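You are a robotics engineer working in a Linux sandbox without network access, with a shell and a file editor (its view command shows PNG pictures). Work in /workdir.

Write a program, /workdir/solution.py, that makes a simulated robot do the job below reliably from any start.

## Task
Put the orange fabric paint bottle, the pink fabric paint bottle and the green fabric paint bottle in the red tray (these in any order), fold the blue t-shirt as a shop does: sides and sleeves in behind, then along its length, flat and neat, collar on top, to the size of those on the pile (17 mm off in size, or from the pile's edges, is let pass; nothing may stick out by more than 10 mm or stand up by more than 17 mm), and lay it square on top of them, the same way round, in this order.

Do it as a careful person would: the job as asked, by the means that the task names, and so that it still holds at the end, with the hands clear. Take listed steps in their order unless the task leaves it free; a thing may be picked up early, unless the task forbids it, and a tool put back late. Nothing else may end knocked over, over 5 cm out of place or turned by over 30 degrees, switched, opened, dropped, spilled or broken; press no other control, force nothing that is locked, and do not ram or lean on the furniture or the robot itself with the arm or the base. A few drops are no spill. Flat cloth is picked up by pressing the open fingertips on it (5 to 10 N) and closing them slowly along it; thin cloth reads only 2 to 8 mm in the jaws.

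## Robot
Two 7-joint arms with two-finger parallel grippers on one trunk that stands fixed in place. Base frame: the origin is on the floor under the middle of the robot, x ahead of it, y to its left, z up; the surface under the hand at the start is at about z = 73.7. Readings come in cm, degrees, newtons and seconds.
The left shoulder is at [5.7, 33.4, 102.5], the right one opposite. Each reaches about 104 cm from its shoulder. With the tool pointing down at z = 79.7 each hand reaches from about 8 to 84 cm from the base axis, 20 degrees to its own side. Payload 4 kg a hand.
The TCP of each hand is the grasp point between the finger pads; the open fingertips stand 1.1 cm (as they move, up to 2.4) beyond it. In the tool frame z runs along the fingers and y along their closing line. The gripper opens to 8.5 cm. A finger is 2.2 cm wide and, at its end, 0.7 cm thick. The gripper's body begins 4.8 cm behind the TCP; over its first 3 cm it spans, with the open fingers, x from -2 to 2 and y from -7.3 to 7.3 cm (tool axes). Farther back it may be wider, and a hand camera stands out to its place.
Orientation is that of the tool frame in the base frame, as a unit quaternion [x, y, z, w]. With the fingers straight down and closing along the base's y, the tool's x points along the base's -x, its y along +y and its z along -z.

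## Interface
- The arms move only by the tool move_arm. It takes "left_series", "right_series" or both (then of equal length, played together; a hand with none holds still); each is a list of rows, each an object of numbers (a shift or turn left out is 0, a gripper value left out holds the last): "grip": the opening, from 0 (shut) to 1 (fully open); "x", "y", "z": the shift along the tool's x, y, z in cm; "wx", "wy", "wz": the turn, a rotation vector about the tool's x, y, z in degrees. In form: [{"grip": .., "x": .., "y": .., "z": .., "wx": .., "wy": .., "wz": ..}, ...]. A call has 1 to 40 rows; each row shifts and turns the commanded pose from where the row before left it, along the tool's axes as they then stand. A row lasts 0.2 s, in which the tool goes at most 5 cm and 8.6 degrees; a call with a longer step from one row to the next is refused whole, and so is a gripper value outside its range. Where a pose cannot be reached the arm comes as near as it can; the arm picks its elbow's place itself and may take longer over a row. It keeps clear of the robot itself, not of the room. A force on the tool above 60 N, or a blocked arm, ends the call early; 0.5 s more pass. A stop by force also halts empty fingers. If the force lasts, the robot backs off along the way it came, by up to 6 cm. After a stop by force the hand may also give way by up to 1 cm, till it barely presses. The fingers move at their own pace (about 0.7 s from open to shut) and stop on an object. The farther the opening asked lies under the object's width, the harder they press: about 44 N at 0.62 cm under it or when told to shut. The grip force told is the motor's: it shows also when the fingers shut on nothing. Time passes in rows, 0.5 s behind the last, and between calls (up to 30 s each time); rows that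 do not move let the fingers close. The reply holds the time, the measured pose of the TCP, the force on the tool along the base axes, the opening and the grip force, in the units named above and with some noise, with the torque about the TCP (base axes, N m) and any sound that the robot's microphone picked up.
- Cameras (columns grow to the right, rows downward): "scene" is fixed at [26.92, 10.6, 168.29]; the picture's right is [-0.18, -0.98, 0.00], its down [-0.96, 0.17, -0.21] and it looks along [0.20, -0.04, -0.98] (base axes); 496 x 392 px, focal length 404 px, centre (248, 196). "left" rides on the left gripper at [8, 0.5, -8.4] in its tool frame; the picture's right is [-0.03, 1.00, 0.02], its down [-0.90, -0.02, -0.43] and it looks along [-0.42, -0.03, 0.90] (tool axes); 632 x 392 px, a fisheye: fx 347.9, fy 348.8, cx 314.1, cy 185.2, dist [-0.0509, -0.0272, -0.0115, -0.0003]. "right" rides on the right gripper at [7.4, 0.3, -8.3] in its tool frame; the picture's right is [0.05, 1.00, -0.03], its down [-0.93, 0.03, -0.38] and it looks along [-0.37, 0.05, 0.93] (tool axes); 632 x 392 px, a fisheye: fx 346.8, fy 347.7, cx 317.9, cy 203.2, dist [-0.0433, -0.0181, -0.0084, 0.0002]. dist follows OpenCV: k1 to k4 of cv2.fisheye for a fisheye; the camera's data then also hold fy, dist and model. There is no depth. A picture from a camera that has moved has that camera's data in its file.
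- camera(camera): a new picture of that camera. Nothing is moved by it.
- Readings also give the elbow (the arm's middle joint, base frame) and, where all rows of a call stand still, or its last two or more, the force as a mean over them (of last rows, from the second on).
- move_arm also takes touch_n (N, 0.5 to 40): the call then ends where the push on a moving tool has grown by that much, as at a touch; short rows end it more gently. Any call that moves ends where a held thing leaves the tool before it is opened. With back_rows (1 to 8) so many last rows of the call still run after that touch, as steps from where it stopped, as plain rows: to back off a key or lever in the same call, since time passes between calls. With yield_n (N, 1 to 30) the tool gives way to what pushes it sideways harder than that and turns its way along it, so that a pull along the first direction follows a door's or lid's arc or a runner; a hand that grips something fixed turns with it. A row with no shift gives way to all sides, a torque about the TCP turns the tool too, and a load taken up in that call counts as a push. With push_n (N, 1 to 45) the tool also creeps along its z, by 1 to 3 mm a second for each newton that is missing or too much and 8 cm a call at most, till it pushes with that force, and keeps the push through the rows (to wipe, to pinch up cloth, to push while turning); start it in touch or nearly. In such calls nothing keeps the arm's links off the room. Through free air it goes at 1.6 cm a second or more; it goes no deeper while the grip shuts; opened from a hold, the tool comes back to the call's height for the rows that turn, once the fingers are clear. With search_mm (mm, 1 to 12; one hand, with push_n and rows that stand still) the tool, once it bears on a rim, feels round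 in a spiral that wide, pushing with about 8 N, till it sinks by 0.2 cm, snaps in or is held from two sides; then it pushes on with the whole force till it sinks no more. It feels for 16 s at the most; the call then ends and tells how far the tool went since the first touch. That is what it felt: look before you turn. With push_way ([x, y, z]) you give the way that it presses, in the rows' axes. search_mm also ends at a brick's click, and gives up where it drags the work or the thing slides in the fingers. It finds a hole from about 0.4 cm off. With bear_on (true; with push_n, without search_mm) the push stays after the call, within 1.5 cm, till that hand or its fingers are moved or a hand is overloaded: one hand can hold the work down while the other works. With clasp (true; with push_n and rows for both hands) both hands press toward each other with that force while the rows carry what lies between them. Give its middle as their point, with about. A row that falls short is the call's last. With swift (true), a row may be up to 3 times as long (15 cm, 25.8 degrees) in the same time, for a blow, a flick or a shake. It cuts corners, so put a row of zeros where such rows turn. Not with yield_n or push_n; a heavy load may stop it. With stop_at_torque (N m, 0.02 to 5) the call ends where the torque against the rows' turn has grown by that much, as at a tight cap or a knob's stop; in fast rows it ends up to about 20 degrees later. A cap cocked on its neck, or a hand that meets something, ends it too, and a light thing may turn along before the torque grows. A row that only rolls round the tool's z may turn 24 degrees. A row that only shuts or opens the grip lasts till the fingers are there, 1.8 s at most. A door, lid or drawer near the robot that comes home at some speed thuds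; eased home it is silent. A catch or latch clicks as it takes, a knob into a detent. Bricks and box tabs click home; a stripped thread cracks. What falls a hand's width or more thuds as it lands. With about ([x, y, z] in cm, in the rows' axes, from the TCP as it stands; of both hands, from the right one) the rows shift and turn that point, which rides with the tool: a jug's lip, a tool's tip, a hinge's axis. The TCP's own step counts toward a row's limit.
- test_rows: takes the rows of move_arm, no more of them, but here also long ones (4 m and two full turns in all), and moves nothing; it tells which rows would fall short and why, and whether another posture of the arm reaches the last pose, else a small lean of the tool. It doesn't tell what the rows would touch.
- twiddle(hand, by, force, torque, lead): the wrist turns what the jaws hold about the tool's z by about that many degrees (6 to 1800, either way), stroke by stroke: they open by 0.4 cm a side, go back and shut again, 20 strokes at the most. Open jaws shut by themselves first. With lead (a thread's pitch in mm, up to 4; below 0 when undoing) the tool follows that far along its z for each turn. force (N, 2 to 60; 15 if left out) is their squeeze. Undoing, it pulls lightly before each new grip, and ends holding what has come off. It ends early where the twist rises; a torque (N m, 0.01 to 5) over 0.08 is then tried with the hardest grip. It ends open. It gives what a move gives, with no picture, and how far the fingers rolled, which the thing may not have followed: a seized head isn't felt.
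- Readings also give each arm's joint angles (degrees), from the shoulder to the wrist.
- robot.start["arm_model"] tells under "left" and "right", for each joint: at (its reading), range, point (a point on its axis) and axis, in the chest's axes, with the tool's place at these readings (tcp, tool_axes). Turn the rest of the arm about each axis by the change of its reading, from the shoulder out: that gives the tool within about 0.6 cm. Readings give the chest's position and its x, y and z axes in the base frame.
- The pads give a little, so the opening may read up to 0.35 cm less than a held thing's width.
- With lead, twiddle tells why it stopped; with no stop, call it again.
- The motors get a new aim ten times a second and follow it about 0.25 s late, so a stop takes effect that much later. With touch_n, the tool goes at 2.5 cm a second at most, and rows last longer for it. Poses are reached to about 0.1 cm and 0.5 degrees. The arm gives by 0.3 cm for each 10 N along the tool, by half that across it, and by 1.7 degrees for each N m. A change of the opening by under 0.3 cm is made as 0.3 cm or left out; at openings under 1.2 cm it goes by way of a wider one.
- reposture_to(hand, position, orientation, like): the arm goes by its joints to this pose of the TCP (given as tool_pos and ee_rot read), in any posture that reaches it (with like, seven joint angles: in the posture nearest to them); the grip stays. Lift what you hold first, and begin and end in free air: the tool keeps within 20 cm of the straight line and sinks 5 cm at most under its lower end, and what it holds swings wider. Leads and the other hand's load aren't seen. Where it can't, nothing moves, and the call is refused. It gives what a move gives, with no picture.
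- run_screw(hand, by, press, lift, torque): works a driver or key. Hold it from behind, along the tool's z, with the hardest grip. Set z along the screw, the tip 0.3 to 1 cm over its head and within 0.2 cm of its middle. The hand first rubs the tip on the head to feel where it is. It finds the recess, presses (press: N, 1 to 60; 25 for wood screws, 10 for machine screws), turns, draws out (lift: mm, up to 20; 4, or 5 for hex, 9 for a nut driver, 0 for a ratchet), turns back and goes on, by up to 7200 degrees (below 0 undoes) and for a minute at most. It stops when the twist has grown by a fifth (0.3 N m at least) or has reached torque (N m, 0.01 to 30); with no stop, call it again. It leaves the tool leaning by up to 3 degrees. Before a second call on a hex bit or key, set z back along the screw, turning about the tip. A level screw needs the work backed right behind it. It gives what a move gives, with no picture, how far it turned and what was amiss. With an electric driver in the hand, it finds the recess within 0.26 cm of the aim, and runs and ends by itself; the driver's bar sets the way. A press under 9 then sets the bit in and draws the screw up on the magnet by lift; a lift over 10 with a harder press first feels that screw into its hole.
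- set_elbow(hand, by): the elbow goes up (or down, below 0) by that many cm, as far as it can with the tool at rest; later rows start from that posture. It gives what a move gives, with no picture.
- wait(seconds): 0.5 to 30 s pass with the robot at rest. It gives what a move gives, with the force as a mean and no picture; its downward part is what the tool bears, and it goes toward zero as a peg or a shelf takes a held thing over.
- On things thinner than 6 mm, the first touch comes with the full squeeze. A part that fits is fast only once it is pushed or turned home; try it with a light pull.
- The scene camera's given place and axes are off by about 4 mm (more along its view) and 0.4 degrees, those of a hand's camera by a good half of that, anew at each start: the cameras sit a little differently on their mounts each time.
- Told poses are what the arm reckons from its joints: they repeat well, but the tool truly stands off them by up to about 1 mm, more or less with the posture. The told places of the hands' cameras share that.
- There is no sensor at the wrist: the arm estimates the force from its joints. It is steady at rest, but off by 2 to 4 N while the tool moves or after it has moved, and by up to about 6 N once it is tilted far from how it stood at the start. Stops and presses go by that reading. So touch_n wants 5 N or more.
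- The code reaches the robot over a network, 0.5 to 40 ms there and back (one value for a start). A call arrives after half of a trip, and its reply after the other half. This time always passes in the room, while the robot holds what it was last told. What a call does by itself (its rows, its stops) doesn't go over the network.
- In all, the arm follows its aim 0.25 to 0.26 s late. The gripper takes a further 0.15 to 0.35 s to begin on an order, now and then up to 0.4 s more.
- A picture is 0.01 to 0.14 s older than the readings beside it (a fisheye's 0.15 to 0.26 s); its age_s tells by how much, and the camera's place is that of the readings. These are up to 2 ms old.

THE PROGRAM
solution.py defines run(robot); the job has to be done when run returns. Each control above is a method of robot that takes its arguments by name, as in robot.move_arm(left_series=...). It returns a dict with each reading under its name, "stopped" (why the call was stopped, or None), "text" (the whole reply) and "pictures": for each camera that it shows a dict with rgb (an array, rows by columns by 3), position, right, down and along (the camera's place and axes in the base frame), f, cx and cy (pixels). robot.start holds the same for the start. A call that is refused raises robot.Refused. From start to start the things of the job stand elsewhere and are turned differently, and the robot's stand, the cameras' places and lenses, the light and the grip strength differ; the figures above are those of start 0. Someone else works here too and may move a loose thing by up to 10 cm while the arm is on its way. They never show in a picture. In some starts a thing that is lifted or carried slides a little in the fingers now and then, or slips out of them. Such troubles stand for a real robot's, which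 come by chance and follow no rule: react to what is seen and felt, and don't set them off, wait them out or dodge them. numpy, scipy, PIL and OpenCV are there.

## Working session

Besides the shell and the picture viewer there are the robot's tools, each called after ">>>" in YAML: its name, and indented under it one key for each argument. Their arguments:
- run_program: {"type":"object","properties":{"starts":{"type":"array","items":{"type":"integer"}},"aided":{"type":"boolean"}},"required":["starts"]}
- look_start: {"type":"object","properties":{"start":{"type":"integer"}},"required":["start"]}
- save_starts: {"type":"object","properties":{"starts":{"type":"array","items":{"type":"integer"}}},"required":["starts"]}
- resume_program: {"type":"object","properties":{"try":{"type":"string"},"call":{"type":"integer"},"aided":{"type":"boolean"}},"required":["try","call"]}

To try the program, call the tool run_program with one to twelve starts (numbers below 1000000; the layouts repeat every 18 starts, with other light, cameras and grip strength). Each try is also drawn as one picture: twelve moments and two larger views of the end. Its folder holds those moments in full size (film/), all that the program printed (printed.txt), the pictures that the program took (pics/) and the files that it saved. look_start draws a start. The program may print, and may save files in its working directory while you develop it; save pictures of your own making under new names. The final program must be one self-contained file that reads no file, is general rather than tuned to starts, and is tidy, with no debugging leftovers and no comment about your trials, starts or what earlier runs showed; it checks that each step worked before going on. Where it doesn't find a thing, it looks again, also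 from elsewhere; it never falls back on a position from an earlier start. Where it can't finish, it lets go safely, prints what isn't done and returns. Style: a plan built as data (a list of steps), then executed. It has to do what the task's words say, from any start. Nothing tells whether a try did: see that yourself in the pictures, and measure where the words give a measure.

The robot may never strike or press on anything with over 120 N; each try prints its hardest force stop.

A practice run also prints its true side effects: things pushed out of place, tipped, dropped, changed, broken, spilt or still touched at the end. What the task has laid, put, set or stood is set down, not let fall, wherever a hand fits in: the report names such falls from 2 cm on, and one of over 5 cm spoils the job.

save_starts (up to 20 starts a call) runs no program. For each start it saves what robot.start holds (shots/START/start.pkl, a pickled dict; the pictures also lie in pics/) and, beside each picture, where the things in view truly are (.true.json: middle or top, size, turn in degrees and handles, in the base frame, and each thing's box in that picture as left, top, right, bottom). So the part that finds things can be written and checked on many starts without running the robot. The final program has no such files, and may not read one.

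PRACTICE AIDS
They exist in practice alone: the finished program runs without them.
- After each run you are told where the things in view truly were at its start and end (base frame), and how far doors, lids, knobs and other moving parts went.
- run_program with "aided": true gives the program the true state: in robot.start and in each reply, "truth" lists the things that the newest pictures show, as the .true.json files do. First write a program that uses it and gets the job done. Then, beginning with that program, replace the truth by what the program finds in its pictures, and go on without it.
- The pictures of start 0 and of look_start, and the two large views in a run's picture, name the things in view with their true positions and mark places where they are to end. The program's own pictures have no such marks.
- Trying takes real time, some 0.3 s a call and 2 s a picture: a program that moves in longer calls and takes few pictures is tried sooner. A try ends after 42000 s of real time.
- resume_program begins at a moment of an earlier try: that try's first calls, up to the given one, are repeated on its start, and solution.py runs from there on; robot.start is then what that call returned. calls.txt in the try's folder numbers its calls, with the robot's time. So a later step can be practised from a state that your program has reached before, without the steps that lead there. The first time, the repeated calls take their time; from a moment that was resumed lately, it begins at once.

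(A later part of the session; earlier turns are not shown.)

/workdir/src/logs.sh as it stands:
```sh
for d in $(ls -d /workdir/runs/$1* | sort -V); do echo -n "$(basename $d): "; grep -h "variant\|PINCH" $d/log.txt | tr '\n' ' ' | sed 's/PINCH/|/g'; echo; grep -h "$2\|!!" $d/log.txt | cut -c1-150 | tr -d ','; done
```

>>> run_program:
  starts: [8,26,44,62,80,98,116,134,152,170,188,206]
  aided: true

```text
start 8: the program ran to its end; ended at 46 s after 17 calls; force stops 0; side effects: none; picture: runs/008_start8/film.png
truly, at the start (base frame, cm): fabric paint bottle middle [37.3, 18.8, 79.7], turned 65.0 degrees; red tray top [53.9, 11.2, 75.3], turned -93.0 degrees; fabric paint bottle middle [34.0, 8.5, 79.7], turned -102.0 degrees; fabric paint bottle middle [41.4, 2.8, 79.7], turned -81.0 degrees; blue t-shirt middle [56.4, -19.5, 75.2], its own corners (two of the hem, then the upper outer ends) [[32.3, -34.8, 75.1], [34.1, -1.6, 75.2], [69.2, 5.1, 75.3], [66.5, -45.3, 75.3]], the middle of its top edge [76.6, -20.5, 75.1], 100% lying open; bottle tray middle [53.9, 11.2, 76.0], turned -93.0 degrees; folded white t-shirt middle [42.0, -52.0, 77.9]
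truly, at the end (base frame, cm): fabric paint bottle middle [37.3, 18.8, 79.7], turned 65.0 degrees; red tray top [53.9, 11.2, 75.3], turned -93.0 degrees; fabric paint bottle middle [34.0, 8.5, 79.7], turned -102.0 degrees; fabric paint bottle middle [41.4, 2.8, 79.7], turned -81.0 degrees; blue t-shirt middle [58.0, -19.5, 75.9], its own corners (two of the hem, then the upper outer ends) [[38.7, -34.8, 75.6], [37.1, -8.7, 75.8], [69.9, -23.7, 76.4], [71.2, -16.5, 76.4]], the middle of its top edge [76.6, -20.5, 75.1], 55% lying open; bottle tray middle [53.9, 11.2, 76.0], turned -93.0 degrees

start 26: the program ran to its end; ended at 91 s after 43 calls; force stops 0; side effects: none; picture: runs/008_start26/film.png
truly, at the start (base frame, cm): fabric paint bottle middle [37.3, 18.8, 79.7], turned 65.0 degrees; red tray top [53.9, 11.2, 75.3], turned -93.0 degrees; fabric paint bottle middle [34.0, 8.5, 79.7], turned -102.0 degrees; fabric paint bottle middle [41.4, 2.8, 79.7], turned -81.0 degrees; blue t-shirt middle [56.4, -19.4, 75.2], its own corners (two of the hem, then the upper outer ends) [[32.3, -34.8, 75.1], [34.1, -1.6, 75.2], [69.2, 5.1, 75.3], [66.5, -45.3, 75.3]], the middle of its top edge [76.6, -20.5, 75.1], 100% lying open; bottle tray middle [53.9, 11.2, 76.0], turned -93.0 degrees; folded white t-shirt middle [42.0, -52.0, 77.9]; folded yellow t-shirt middle [42.6, -51.4, 75.9]
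truly, at the end (base frame, cm): red tray top [53.9, 11.2, 75.3], turned -93.0 degrees; fabric paint bottle middle [34.0, 8.5, 79.7], turned -102.0 degrees; fabric paint bottle middle [41.4, 2.8, 79.7], turned -81.0 degrees; blue t-shirt middle [45.8, -41.8, 78.8], its own corners (two of the hem, then the upper outer ends) [[50.3, -36.2, 77.8], [48.5, -48.9, 80.9], [51.1, -37.0, 76.2], [52.2, -34.6, 77.8]], the middle of its top edge [53.1, -28.6, 75.1], 23% lying open; folded white t-shirt middle [41.8, -52.5, 77.9]; folded yellow t-shirt middle [42.4, -51.8, 75.9]; bottle tray middle [53.9, 11.2, 76.0], turned -93.0 degrees

start 44: the program ran to its end; ended at 91 s after 43 calls; force stops 0; side effects: none; picture: runs/008_start44/film.png
truly, at the start (base frame, cm): fabric paint bottle middle [37.3, 18.8, 79.7], turned 65.0 degrees; red tray top [53.9, 11.2, 75.3], turned -93.0 degrees; fabric paint bottle middle [34.0, 8.5, 79.7], turned -102.0 degrees; fabric paint bottle middle [41.4, 2.8, 79.7], turned -81.0 degrees; blue t-shirt middle [56.4, -19.5, 75.2], its own corners (two of the hem, then the upper outer ends) [[32.3, -34.8, 75.1], [34.1, -1.6, 75.2], [69.2, 5.1, 75.3], [66.5, -45.3, 75.3]], the middle of its top edge [76.6, -20.5, 75.1], 100% lying open; bottle tray middle [53.9, 11.2, 76.0], turned -93.0 degrees; folded white t-shirt middle [42.0, -52.0, 77.9]; folded yellow t-shirt middle [42.6, -51.4, 75.9]
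truly, at the end (base frame, cm): red tray top [53.9, 11.2, 75.3], turned -93.0 degrees; fabric paint bottle middle [34.0, 8.5, 79.7], turned -102.0 degrees; fabric paint bottle middle [41.4, 2.8, 79.7], turned -81.0 degrees; blue t-shirt middle [43.1, -50.8, 81.2], its own corners (two of the hem, then the upper outer ends) [[49.8, -53.9, 80.1], [52.7, -47.4, 81.8], [53.1, -43.1, 76.0], [43.5, -52.4, 81.0]], the middle of its top edge [51.5, -54.0, 80.2], 20% lying open; folded white t-shirt middle [41.9, -52.2, 78.0]; folded yellow t-shirt middle [42.6, -51.4, 75.9]; bottle tray middle [53.9, 11.2, 76.0], turned -93.0 degrees

start 62: the program ran to its end; ended at 93 s after 43 calls; force stops 0; side effects: none; picture: runs/008_start62/film.png
truly, at the start (base frame, cm): fabric paint bottle middle [37.3, 18.8, 79.7], turned 65.0 degrees; red tray top [53.9, 11.2, 75.3], turned -93.0 degrees; fabric paint bottle middle [34.0, 8.5, 79.7], turned -102.0 degrees; fabric paint bottle middle [41.4, 2.8, 79.7], turned -81.0 degrees; blue t-shirt middle [56.4, -19.4, 75.2], its own corners (two of the hem, then the upper outer ends) [[32.3, -34.8, 75.1], [34.1, -1.6, 75.2], [69.2, 5.1, 75.3], [66.5, -45.3, 75.3]], the middle of its top edge [76.6, -20.5, 75.1], 100% lying open; bottle tray middle [53.9, 11.2, 76.0], turned -93.0 degrees; folded white t-shirt middle [42.0, -52.0, 77.9]; folded yellow t-shirt middle [42.6, -51.4, 75.9]
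truly, at the end (base frame, cm): red tray top [53.9, 11.2, 75.3], turned -93.0 degrees; fabric paint bottle middle [34.0, 8.5, 79.7], turned -102.0 degrees; fabric paint bottle middle [41.4, 2.8, 79.7], turned -81.0 degrees; blue t-shirt middle [64.8, -19.9, 76.7], its own corners (two of the hem, then the upper outer ends) [[73.3, -21.4, 79.4], [72.5, -17.5, 77.5], [70.5, -25.2, 75.7], [70.6, -15.3, 76.3]], the middle of its top edge [77.7, -21.0, 75.1], 24% lying open; folded white t-shirt middle [42.0, -52.0, 77.9]; folded yellow t-shirt middle [42.6, -51.4, 75.9]; bottle tray middle [53.9, 11.2, 76.0], turned -93.0 degrees

start 80: the program ran to its end; ended at 89 s after 43 calls; force stops 0; side effects: none; picture: runs/008_start80/film.png
truly, at the start (base frame, cm): fabric paint bottle middle [37.3, 18.8, 79.7], turned 65.0 degrees; red tray top [53.9, 11.2, 75.3], turned -93.0 degrees; fabric paint bottle middle [34.0, 8.5, 79.7], turned -102.0 degrees; fabric paint bottle middle [41.4, 2.8, 79.7], turned -81.0 degrees; blue t-shirt middle [56.4, -19.4, 75.2], its own corners (two of the hem, then the upper outer ends) [[32.3, -34.8, 75.1], [34.1, -1.6, 75.2], [69.2, 5.1, 75.3], [66.5, -45.3, 75.3]], the middle of its top edge [76.6, -20.5, 75.1], 100% lying open; bottle tray middle [53.9, 11.2, 76.0], turned -93.0 degrees; folded white t-shirt middle [42.0, -52.0, 77.9]; folded yellow t-shirt middle [42.6, -51.4, 75.9]
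truly, at the end (base frame, cm): fabric paint bottle middle [37.3, 18.8, 79.7], turned 65.0 degrees; red tray top [53.9, 11.2, 75.3], turned -93.0 degrees; fabric paint bottle middle [34.0, 8.5, 79.7], turned -102.0 degrees; fabric paint bottle middle [41.4, 2.8, 79.7], turned -81.0 degrees; blue t-shirt middle [43.2, -40.6, 78.4], its own corners (two of the hem, then the upper outer ends) [[45.3, -34.7, 79.2], [43.1, -47.5, 81.4], [48.5, -36.4, 76.7], [44.5, -30.8, 79.7]], the middle of its top edge [46.7, -25.0, 75.1], 24% lying open; folded white t-shirt middle [41.9, -52.7, 77.9]; folded yellow t-shirt middle [42.5, -52.0, 75.9]; bottle tray middle [53.9, 11.2, 76.0], turned -93.0 degrees

start 98: the program ran to its end; ended at 48 s after 17 calls; force stops 0; side effects: none; picture: runs/008_start98/film.png
truly, at the start (base frame, cm): fabric paint bottle middle [37.3, 18.8, 79.7], turned 65.0 degrees; red tray top [53.9, 11.2, 75.3], turned -93.0 degrees; fabric paint bottle middle [34.0, 8.5, 79.7], turned -102.0 degrees; fabric paint bottle middle [41.4, 2.8, 79.7], turned -81.0 degrees; blue t-shirt middle [56.4, -19.5, 75.2], its own corners (two of the hem, then the upper outer ends) [[32.3, -34.8, 75.1], [34.1, -1.6, 75.2], [69.2, 5.1, 75.3], [66.5, -45.3, 75.3]], the middle of its top edge [76.6, -20.5, 75.1], 100% lying open; bottle tray middle [53.9, 11.2, 76.0], turned -93.0 degrees; folded white t-shirt middle [42.0, -52.0, 77.9]
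truly, at the end (base frame, cm): fabric paint bottle middle [37.3, 18.8, 79.7], turned 65.0 degrees; red tray top [53.9, 11.2, 75.3], turned -93.0 degrees; fabric paint bottle middle [34.0, 8.5, 79.7], turned -102.0 degrees; fabric paint bottle middle [41.4, 2.8, 79.7], turned -81.0 degrees; blue t-shirt middle [58.4, -19.5, 76.1], its own corners (two of the hem, then the upper outer ends) [[37.0, -28.8, 76.7], [40.5, -3.6, 75.5], [70.3, -25.0, 76.0], [70.7, -15.1, 77.2]], the middle of its top edge [76.8, -20.4, 75.1], 52% lying open; bottle tray middle [53.9, 11.2, 76.0], turned -93.0 degrees

start 116: the program ran to its end; ended at 125 s after 55 calls; force stops 0; side effects: none; picture: runs/008_start116/film.png
truly, at the start (base frame, cm): fabric paint bottle middle [37.3, 18.8, 79.7], turned 65.0 degrees; red tray top [53.9, 11.2, 75.3], turned -93.0 degrees; fabric paint bottle middle [34.0, 8.5, 79.7], turned -102.0 degrees; fabric paint bottle middle [41.4, 2.8, 79.7], turned -81.0 degrees; blue t-shirt middle [56.4, -19.4, 75.2], its own corners (two of the hem, then the upper outer ends) [[32.3, -34.8, 75.1], [34.1, -1.6, 75.2], [69.2, 5.1, 75.3], [66.5, -45.3, 75.3]], the middle of its top edge [76.6, -20.5, 75.1], 100% lying open; bottle tray middle [53.9, 11.2, 76.0], turned -93.0 degrees; folded white t-shirt middle [42.0, -52.0, 77.9]; folded yellow t-shirt middle [42.6, -51.4, 75.9]
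truly, at the end (base frame, cm): red tray top [53.9, 11.2, 75.3], turned -93.0 degrees; fabric paint bottle middle [34.0, 8.5, 79.7], turned -102.0 degrees; fabric paint bottle middle [41.4, 2.8, 79.7], turned -81.0 degrees; blue t-shirt middle [64.9, -19.5, 76.3], its own corners (two of the hem, then the upper outer ends) [[75.1, -19.5, 75.5], [75.1, -18.5, 76.4], [70.3, -21.9, 75.8], [69.0, -13.8, 76.1]], the middle of its top edge [76.0, -20.3, 75.1], 26% lying open; folded white t-shirt middle [42.0, -52.0, 77.9]; folded yellow t-shirt middle [42.6, -51.4, 75.9]; bottle tray middle [53.9, 11.2, 76.0], turned -93.0 degrees

start 134: the program ran to its end; ended at 109 s after 55 calls; force stops 0; side effects: none; picture: runs/008_start134/film.png
truly, at the start (base frame, cm): fabric paint bottle middle [37.3, 18.8, 79.7], turned 65.0 degrees; red tray top [53.9, 11.2, 75.3], turned -93.0 degrees; fabric paint bottle middle [34.0, 8.5, 79.7], turned -102.0 degrees; fabric paint bottle middle [41.4, 2.8, 79.7], turned -81.0 degrees; blue t-shirt middle [56.4, -19.4, 75.2], its own corners (two of the hem, then the upper outer ends) [[32.3, -34.8, 75.1], [34.1, -1.6, 75.2], [69.2, 5.1, 75.3], [66.5, -45.3, 75.3]], the middle of its top edge [76.6, -20.5, 75.1], 100% lying open; bottle tray middle [53.9, 11.2, 76.0], turned -93.0 degrees; folded white t-shirt middle [42.0, -52.0, 77.9]; folded yellow t-shirt middle [42.6, -51.4, 75.9]
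truly, at the end (base frame, cm): fabric paint bottle middle [37.3, 18.8, 79.7], turned 65.0 degrees; red tray top [53.9, 11.2, 75.3], turned -93.0 degrees; fabric paint bottle middle [34.0, 8.5, 79.7], turned -102.0 degrees; fabric paint bottle middle [41.4, 2.8, 79.7], turned -81.0 degrees; blue t-shirt middle [43.8, -47.0, 79.3], its own corners (two of the hem, then the upper outer ends) [[54.0, -43.1, 75.1], [47.1, -53.9, 79.1], [47.5, -44.1, 79.9], [52.8, -37.1, 75.4]], the middle of its top edge [52.3, -52.1, 79.2], 30% lying open; folded white t-shirt middle [42.0, -52.0, 77.9]; folded yellow t-shirt middle [42.6, -51.4, 75.9]; bottle tray middle [53.9, 11.2, 76.0], turned -93.0 degrees

start 152: the program ran to its end; ended at 111 s after 55 calls; force stops 0; side effects: none; picture: runs/008_start152/film.png
truly, at the start (base frame, cm): fabric paint bottle middle [37.3, 18.8, 79.7], turned 65.0 degrees; red tray top [53.9, 11.2, 75.3], turned -93.0 degrees; fabric paint bottle middle [34.0, 8.5, 79.7], turned -102.0 degrees; fabric paint bottle middle [41.4, 2.8, 79.7], turned -81.0 degrees; blue t-shirt middle [56.4, -19.4, 75.2], its own corners (two of the hem, then the upper outer ends) [[32.3, -34.8, 75.1], [34.1, -1.6, 75.2], [69.2, 5.1, 75.3], [66.5, -45.3, 75.3]], the middle of its top edge [76.6, -20.5, 75.1], 100% lying open; bottle tray middle [53.9, 11.2, 76.0], turned -93.0 degrees; folded white t-shirt middle [42.0, -52.0, 77.9]; folded yellow t-shirt middle [42.6, -51.4, 75.9]
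truly, at the end (base frame, cm): red tray top [53.9, 11.2, 75.3], turned -93.0 degrees; fabric paint bottle middle [34.0, 8.5, 79.7], turned -102.0 degrees; fabric paint bottle middle [41.4, 2.8, 79.7], turned -81.0 degrees; blue t-shirt middle [42.8, -50.3, 81.1], its own corners (two of the hem, then the upper outer ends) [[50.4, -51.7, 80.6], [52.8, -48.4, 80.8], [50.1, -40.7, 75.1], [45.4, -55.0, 81.7]], the middle of its top edge [51.7, -53.8, 80.3], 21% lying open; folded white t-shirt middle [41.9, -52.1, 77.9]; folded yellow t-shirt middle [42.6, -51.4, 75.9]; bottle tray middle [53.9, 11.2, 76.0], turned -93.0 degrees

start 170: the program ran to its end; ended at 110 s after 50 calls; force stops 0; side effects: none; picture: runs/008_start170/film.png
truly, at the start (base frame, cm): fabric paint bottle middle [37.3, 18.8, 79.7], turned 65.0 degrees; red tray top [53.9, 11.2, 75.3], turned -93.0 degrees; fabric paint bottle middle [34.0, 8.5, 79.7], turned -102.0 degrees; fabric paint bottle middle [41.4, 2.8, 79.7], turned -81.0 degrees; blue t-shirt middle [56.4, -19.4, 75.2], its own corners (two of the hem, then the upper outer ends) [[32.3, -34.8, 75.1], [34.1, -1.6, 75.2], [69.2, 5.1, 75.3], [66.5, -45.3, 75.3]], the middle of its top edge [76.6, -20.5, 75.1], 100% lying open; bottle tray middle [53.9, 11.2, 76.0], turned -93.0 degrees
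truly, at the end (base frame, cm): fabric paint bottle middle [37.3, 18.8, 79.7], turned 65.0 degrees; red tray top [53.9, 11.2, 75.3], turned -93.0 degrees; fabric paint bottle middle [34.0, 8.5, 79.7], turned -102.0 degrees; fabric paint bottle middle [41.4, 2.8, 79.7], turned -81.0 degrees; blue t-shirt middle [65.4, -22.0, 76.4], its own corners (two of the hem, then the upper outer ends) [[75.9, -22.0, 75.5], [75.6, -21.0, 75.6], [70.2, -25.5, 75.9], [70.6, -20.1, 76.2]], the middle of its top edge [75.9, -25.1, 75.1], 25% lying open; folded white t-shirt middle [42.0, -52.0, 77.9]; folded yellow t-shirt middle [42.6, -51.4, 75.9]; bottle tray middle [53.9, 11.2, 76.0], turned -93.0 degrees

start 188: the program ran to its end; ended at 106 s after 50 calls; force stops 0; side effects: none; picture: runs/008_start188/film.png
truly, at the start (base frame, cm): fabric paint bottle middle [37.3, 18.8, 79.7], turned 65.0 degrees; red tray top [53.9, 11.2, 75.3], turned -93.0 degrees; fabric paint bottle middle [34.0, 8.5, 79.7], turned -102.0 degrees; fabric paint bottle middle [41.4, 2.8, 79.7], turned -81.0 degrees; blue t-shirt middle [56.4, -19.4, 75.2], its own corners (two of the hem, then the upper outer ends) [[32.3, -34.8, 75.1], [34.1, -1.6, 75.2], [69.2, 5.1, 75.3], [66.5, -45.3, 75.3]], the middle of its top edge [76.6, -20.5, 75.1], 100% lying open; bottle tray middle [53.9, 11.2, 76.0], turned -93.0 degrees; folded white t-shirt middle [42.0, -52.0, 77.9]; folded yellow t-shirt middle [42.6, -51.4, 75.9]
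truly, at the end (base frame, cm): red tray top [53.9, 11.2, 75.3], turned -93.0 degrees; fabric paint bottle middle [34.0, 8.5, 79.7], turned -102.0 degrees; fabric paint bottle middle [41.4, 2.8, 79.7], turned -81.0 degrees; blue t-shirt middle [47.7, -41.4, 78.6], its own corners (two of the hem, then the upper outer ends) [[52.7, -37.0, 76.7], [49.2, -50.3, 80.6], [53.3, -34.9, 76.0], [53.5, -34.2, 77.0]], the middle of its top edge [56.6, -30.3, 75.1], 24% lying open; folded white t-shirt middle [41.9, -52.2, 77.9]; folded yellow t-shirt middle [42.6, -51.5, 75.9]; bottle tray middle [53.9, 11.2, 76.0], turned -93.0 degrees

start 206: the program ran to its end; ended at 109 s after 50 calls; force stops 0; side effects: none; picture: runs/008_start206/film.png
truly, at the start (base frame, cm): fabric paint bottle middle [37.3, 18.8, 79.7], turned 65.0 degrees; red tray top [53.9, 11.2, 75.3], turned -93.0 degrees; fabric paint bottle middle [34.0, 8.5, 79.7], turned -102.0 degrees; fabric paint bottle middle [41.4, 2.8, 79.7], turned -81.0 degrees; blue t-shirt middle [56.4, -19.4, 75.2], its own corners (two of the hem, then the upper outer ends) [[32.3, -34.8, 75.1], [34.1, -1.6, 75.2], [69.2, 5.1, 75.3], [66.5, -45.3, 75.3]], the middle of its top edge [76.6, -20.5, 75.1], 100% lying open; bottle tray middle [53.9, 11.2, 76.0], turned -93.0 degrees; folded white t-shirt middle [42.0, -52.0, 77.9]; folded yellow t-shirt middle [42.6, -51.4, 75.9]
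truly, at the end (base frame, cm): fabric paint bottle middle [37.3, 18.8, 79.7], turned 65.0 degrees; red tray top [53.9, 11.2, 75.3], turned -93.0 degrees; fabric paint bottle middle [34.0, 8.5, 79.7], turned -102.0 degrees; fabric paint bottle middle [41.4, 2.8, 79.7], turned -81.0 degrees; blue t-shirt middle [43.7, -50.4, 81.7], its own corners (two of the hem, then the upper outer ends) [[51.3, -51.5, 81.1], [53.7, -44.6, 81.9], [54.6, -47.8, 80.6], [45.7, -52.7, 80.3]], the middle of its top edge [52.3, -52.3, 81.1], 16% lying open; folded white t-shirt middle [41.9, -52.1, 77.9]; folded yellow t-shirt middle [42.6, -51.4, 75.9]; bottle tray middle [53.9, 11.2, 76.0], turned -93.0 degrees
```

```bash
cd /workdir; bash src/logs.sh 008 "TRUE side1\|TRUE done\|TRUE final "; python3 src/view.py 4 '008*' side1:right:r; cp v/a.png v/b.png;  python3 src/view.py 4 '008*' done:right hang:left final:right finalside:right
```

```text
008_start8: variant 0 | 0.47 | 0.47 
TRUE side1 [[6.2 -17.3 0.6] [2.7 8.6 0.8] [36.5 -4.0 1.4] [37.3 3.2 1.4]] neck [43.0 -0.4 0.1] mid 0.9 top 3.8
008_start26: variant 1 | 0.43 | 0.39 | 0.43 | 0.43 
TRUE side1 [[0.6 -0.4 1.5] [0.8 1.8 0.6] [37.1 -3.9 1.2] [36.5 3.0 3.2]] neck [43.6 -0.7 0.1] mid 0.9 top 5.4
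TRUE done [[41.7 -1.0 0.6] [28.3 4.1 1.1] [37.4 -4.1 0.8] [35.7 6.7 1.5]] neck [43.9 -0.6 0.1] mid 1.6 top 4.8
TRUE final [[17.6 -17.5 2.8] [16.3 -30.2 5.9] [18.5 -18.2 1.2] [19.5 -15.8 2.8]] neck [20.2 -9.8 0.1] mid 3.8 top 9.0
008_start44: variant 2 | 0.35 | 0.47 | 0.45 | 0.68 
TRUE side1 [[0.6 -0.1 1.5] [1.5 4.3 0.5] [36.2 -5.4 0.9] [36.3 3.6 2.1]] neck [43.5 -0.6 0.1] mid 0.8 top 4.0
TRUE done [[42.6 -0.5 0.9] [28.9 2.5 1.1] [36.3 -5.4 0.6] [37.0 3.8 1.3]] neck [43.7 -0.7 0.1] mid 1.5 top 4.2
TRUE final [[17.9 -35.2 5.1] [20.5 -28.6 6.8] [20.8 -24.2 1.0] [11.6 -34.0 6.0]] neck [19.6 -35.2 5.2] mid 6.2 top 13.8
008_start62: variant 3 | 0.4 | 0.4 | 0.24 | 4.2 
TRUE side1 [[0.5 -2.1 0.7] [1.2 3.0 0.5] [36.4 -5.4 0.9] [35.8 3.7 1.9]] neck [43.4 -1.2 0.1] mid 0.9 top 4.8
TRUE done [[40.1 -1.6 4.4] [39.1 2.3 2.5] [37.5 -5.5 0.7] [37.1 4.4 1.3]] neck [44.5 -1.0 0.1] mid 1.7 top 6.2
   !! ['right hand out of reach approached as far as the arm can: row 11 (row 11: joint 4 at its end (1 is at the shoulder); short by 3.3 cm and 6.0 
   !! ['right hand out of reach approached as far as the arm can: row 1 (row 1: joint 4 at its end (1 is at the shoulder); short by 3.1 cm and 3.0 de
   !! ['right hand out of reach approached as far as the arm can: row 1 (row 1: joint 4 at its end (1 is at the shoulder); short by 2.5 cm and 2.0 de
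   !! ['right hand out of reach approached as far as the arm can: row 2 (row 2: joint 6 at its end (1 is at the shoulder); short by 1.5 cm and 3.0 de
TRUE final [[40.1 -1.6 4.4] [39.1 2.3 2.5] [37.5 -5.5 0.7] [37.1 4.4 1.3]] neck [44.5 -1.0 0.1] mid 1.7 top 6.2
008_start80: variant 4 | 0.36 | 0.32 | 0.36 | 0.36 
TRUE side1 [[0.9 0.8 0.8] [0.6 2.8 0.6] [33.7 -6.0 2.0] [36.2 4.6 2.5]] neck [43.2 -0.9 0.1] mid 0.9 top 5.6
TRUE done [[42.1 0.3 0.8] [34.0 -1.6 2.4] [33.9 -6.2 1.7] [36.7 4.5 1.5]] neck [43.4 -0.9 0.1] mid 1.7 top 5.7
TRUE final [[12.5 -16.2 4.2] [10.9 -29.1 6.4] [15.8 -17.8 1.7] [11.5 -12.3 4.7]] neck [13.5 -6.4 0.1] mid 3.4 top 9.3
008_start98: variant 5 | 0.48 | 0.48 
TRUE side1 [[4.0 -11.5 1.7] [5.8 13.9 0.5] [37.0 -5.5 1.0] [36.7 4.4 2.2]] neck [43.1 -0.5 0.1] mid 1.1 top 4.7
008_start116: variant 6 | 0.33 | 0.41 | 0.44 | 0.41 | 0.44 | 4.11 
TRUE side1 [[0.8 -0.1 1.7] [1.0 0.9 1.1] [37.4 -2.2 1.2] [35.4 5.7 2.2]] neck [43.0 -0.7 0.1] mid 0.8 top 3.2
TRUE done [[42.4 0.4 0.5] [42.4 1.4 1.4] [37.7 -2.2 0.8] [36.1 5.8 1.1]] neck [43.3 -0.4 0.1] mid 1.3 top 3.7
   !! ['right hand out of reach approached as far as the arm can: row 11 (row 11: joint 4 at its end (1 is at the shoulder); short by 2.1 cm and 3.0 
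   !! ['right hand out of reach approached as far as the arm can: row 1 (row 1: joint 4 at its end (1 is at the shoulder); short by 1.9 cm and 1.0 de
   !! ['right hand out of reach approached as far as the arm can: row 1 (row 1: joint 4 at its end (1 is at the shoulder); short by 3.0 cm and 1.0 de
   !! ['right hand out of reach approached as far as the arm can: row 2 (row 2: joint 6 at its end (1 is at the shoulder); short by 1.5 cm and 3.0 de
TRUE final [[42.4 0.4 0.5] [42.4 1.4 1.4] [37.7 -2.2 0.8] [36.1 5.8 1.1]] neck [43.3 -0.4 0.1] mid 1.3 top 3.7
008_start134: variant 7 | 0.44 | 0.52 | 0.23 | 0.44 | 0.57 | 0.73 
TRUE side1 [[1.3 -1.2 1.1] [0.9 0.6 0.5] [37.2 -2.3 1.2] [36.5 2.3 2.4]] neck [42.7 -0.6 0.1] mid 0.7 top 3.2
TRUE done [[42.3 -1.2 0.4] [41.7 1.0 0.8] [37.3 -2.2 0.8] [36.8 2.6 1.4]] neck [42.7 -0.6 0.1] mid 1.3 top 4.5
TRUE final [[22.5 -24.1 0.1] [16.3 -35.3 4.1] [16.1 -25.5 4.9] [20.9 -18.2 0.4]] neck [21.4 -33.2 4.2] mid 4.3 top 7.6
008_start152: variant 8 | 0.25 | 0.35 | 0.33 | 0.35 | 0.47 | 0.72 
TRUE side1 [[0.8 -0.8 1.7] [1.6 0.4 1.0] [35.8 -6.5 1.6] [37.2 1.6 2.3]] neck [43.2 -0.4 0.1] mid 0.8 top 3.8
TRUE done [[42.2 -1.2 0.6] [42.0 -0.2 1.0] [35.3 -6.6 0.8] [37.0 2.0 1.3]] neck [42.7 -0.4 0.1] mid 1.2 top 3.5
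TRUE final [[19.2 -32.8 5.6] [21.5 -29.4 5.8] [18.5 -21.8 0.1] [14.4 -36.3 6.7]] neck [20.6 -34.9 5.3] mid 6.1 top 14.1
008_start170: variant 9 | 0.41 0.41 | 0.41 | 0.41 | 0.44 | 4.11 
TRUE side1 [[1.1 0.3 1.5] [0.9 0.7 1.7] [37.4 -4.0 1.1] [37.1 1.4 1.9]] neck [43.0 -3.0 0.1] mid 0.8 top 3.7
TRUE done [[42.3 0.2 0.5] [41.9 1.2 0.6] [37.1 -3.9 0.9] [36.8 1.5 1.2]] neck [42.7 -2.9 0.1] mid 1.4 top 4.0
   !! ['right hand out of reach approached as far as the arm can: row 1 (row 1: joint 4 at its end (1 is at the shoulder); short by 4.1 cm and 0.0 de
   !! ['right hand out of reach approached as far as the arm can: row 1 (row 1: joint 4 at its end (1 is at the shoulder); short by 2.2 cm and 0.0 de
   !! ['right hand out of reach approached as far as the arm can: row 2 (row 2: joint 6 at its end (1 is at the shoulder); short by 1.6 cm and 3.0 de
TRUE final [[42.3 0.2 0.5] [41.9 1.2 0.6] [37.1 -3.9 0.9] [36.8 1.5 1.2]] neck [42.7 -2.9 0.1] mid 1.4 top 4.0
008_start188: variant 10 | 0.53 0.33 | 0.29 | 0.53 | 0.68 | 0.33 
TRUE side1 [[1.0 -0.3 2.1] [1.4 1.4 1.3] [37.6 -4.2 1.2] [37.5 0.8 2.0]] neck [42.8 -4.2 0.1] mid 0.8 top 4.5
TRUE done [[42.3 0.1 0.8] [41.9 1.5 1.1] [37.7 -4.3 1.0] [37.7 1.0 1.3]] neck [42.9 -4.2 0.1] mid 1.4 top 3.9
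TRUE final [[21.1 -17.7 1.7] [19.0 -31.3 5.6] [21.5 -15.6 1.0] [21.6 -14.8 2.0]] neck [24.3 -10.6 0.1] mid 3.6 top 8.8
008_start206: variant 11 | 0.48 0.35 | 0.44 | 0.4 | 0.44 | 0.79 
TRUE side1 [[1.2 0.1 1.5] [0.6 0.5 1.7] [37.1 -3.7 0.8] [37.0 1.8 1.9]] neck [42.9 -0.5 0.1] mid 0.7 top 3.1
TRUE done [[42.3 0.2 0.4] [42.2 0.5 0.4] [36.9 -3.6 0.8] [37.0 2.0 1.1]] neck [42.7 -0.4 0.1] mid 1.2 top 3.9
TRUE final [[20.1 -32.7 6.1] [22.1 -25.7 6.9] [23.2 -28.8 5.6] [14.6 -34.3 5.3]] neck [21.2 -33.5 6.1] mid 6.7 top 14.4
```

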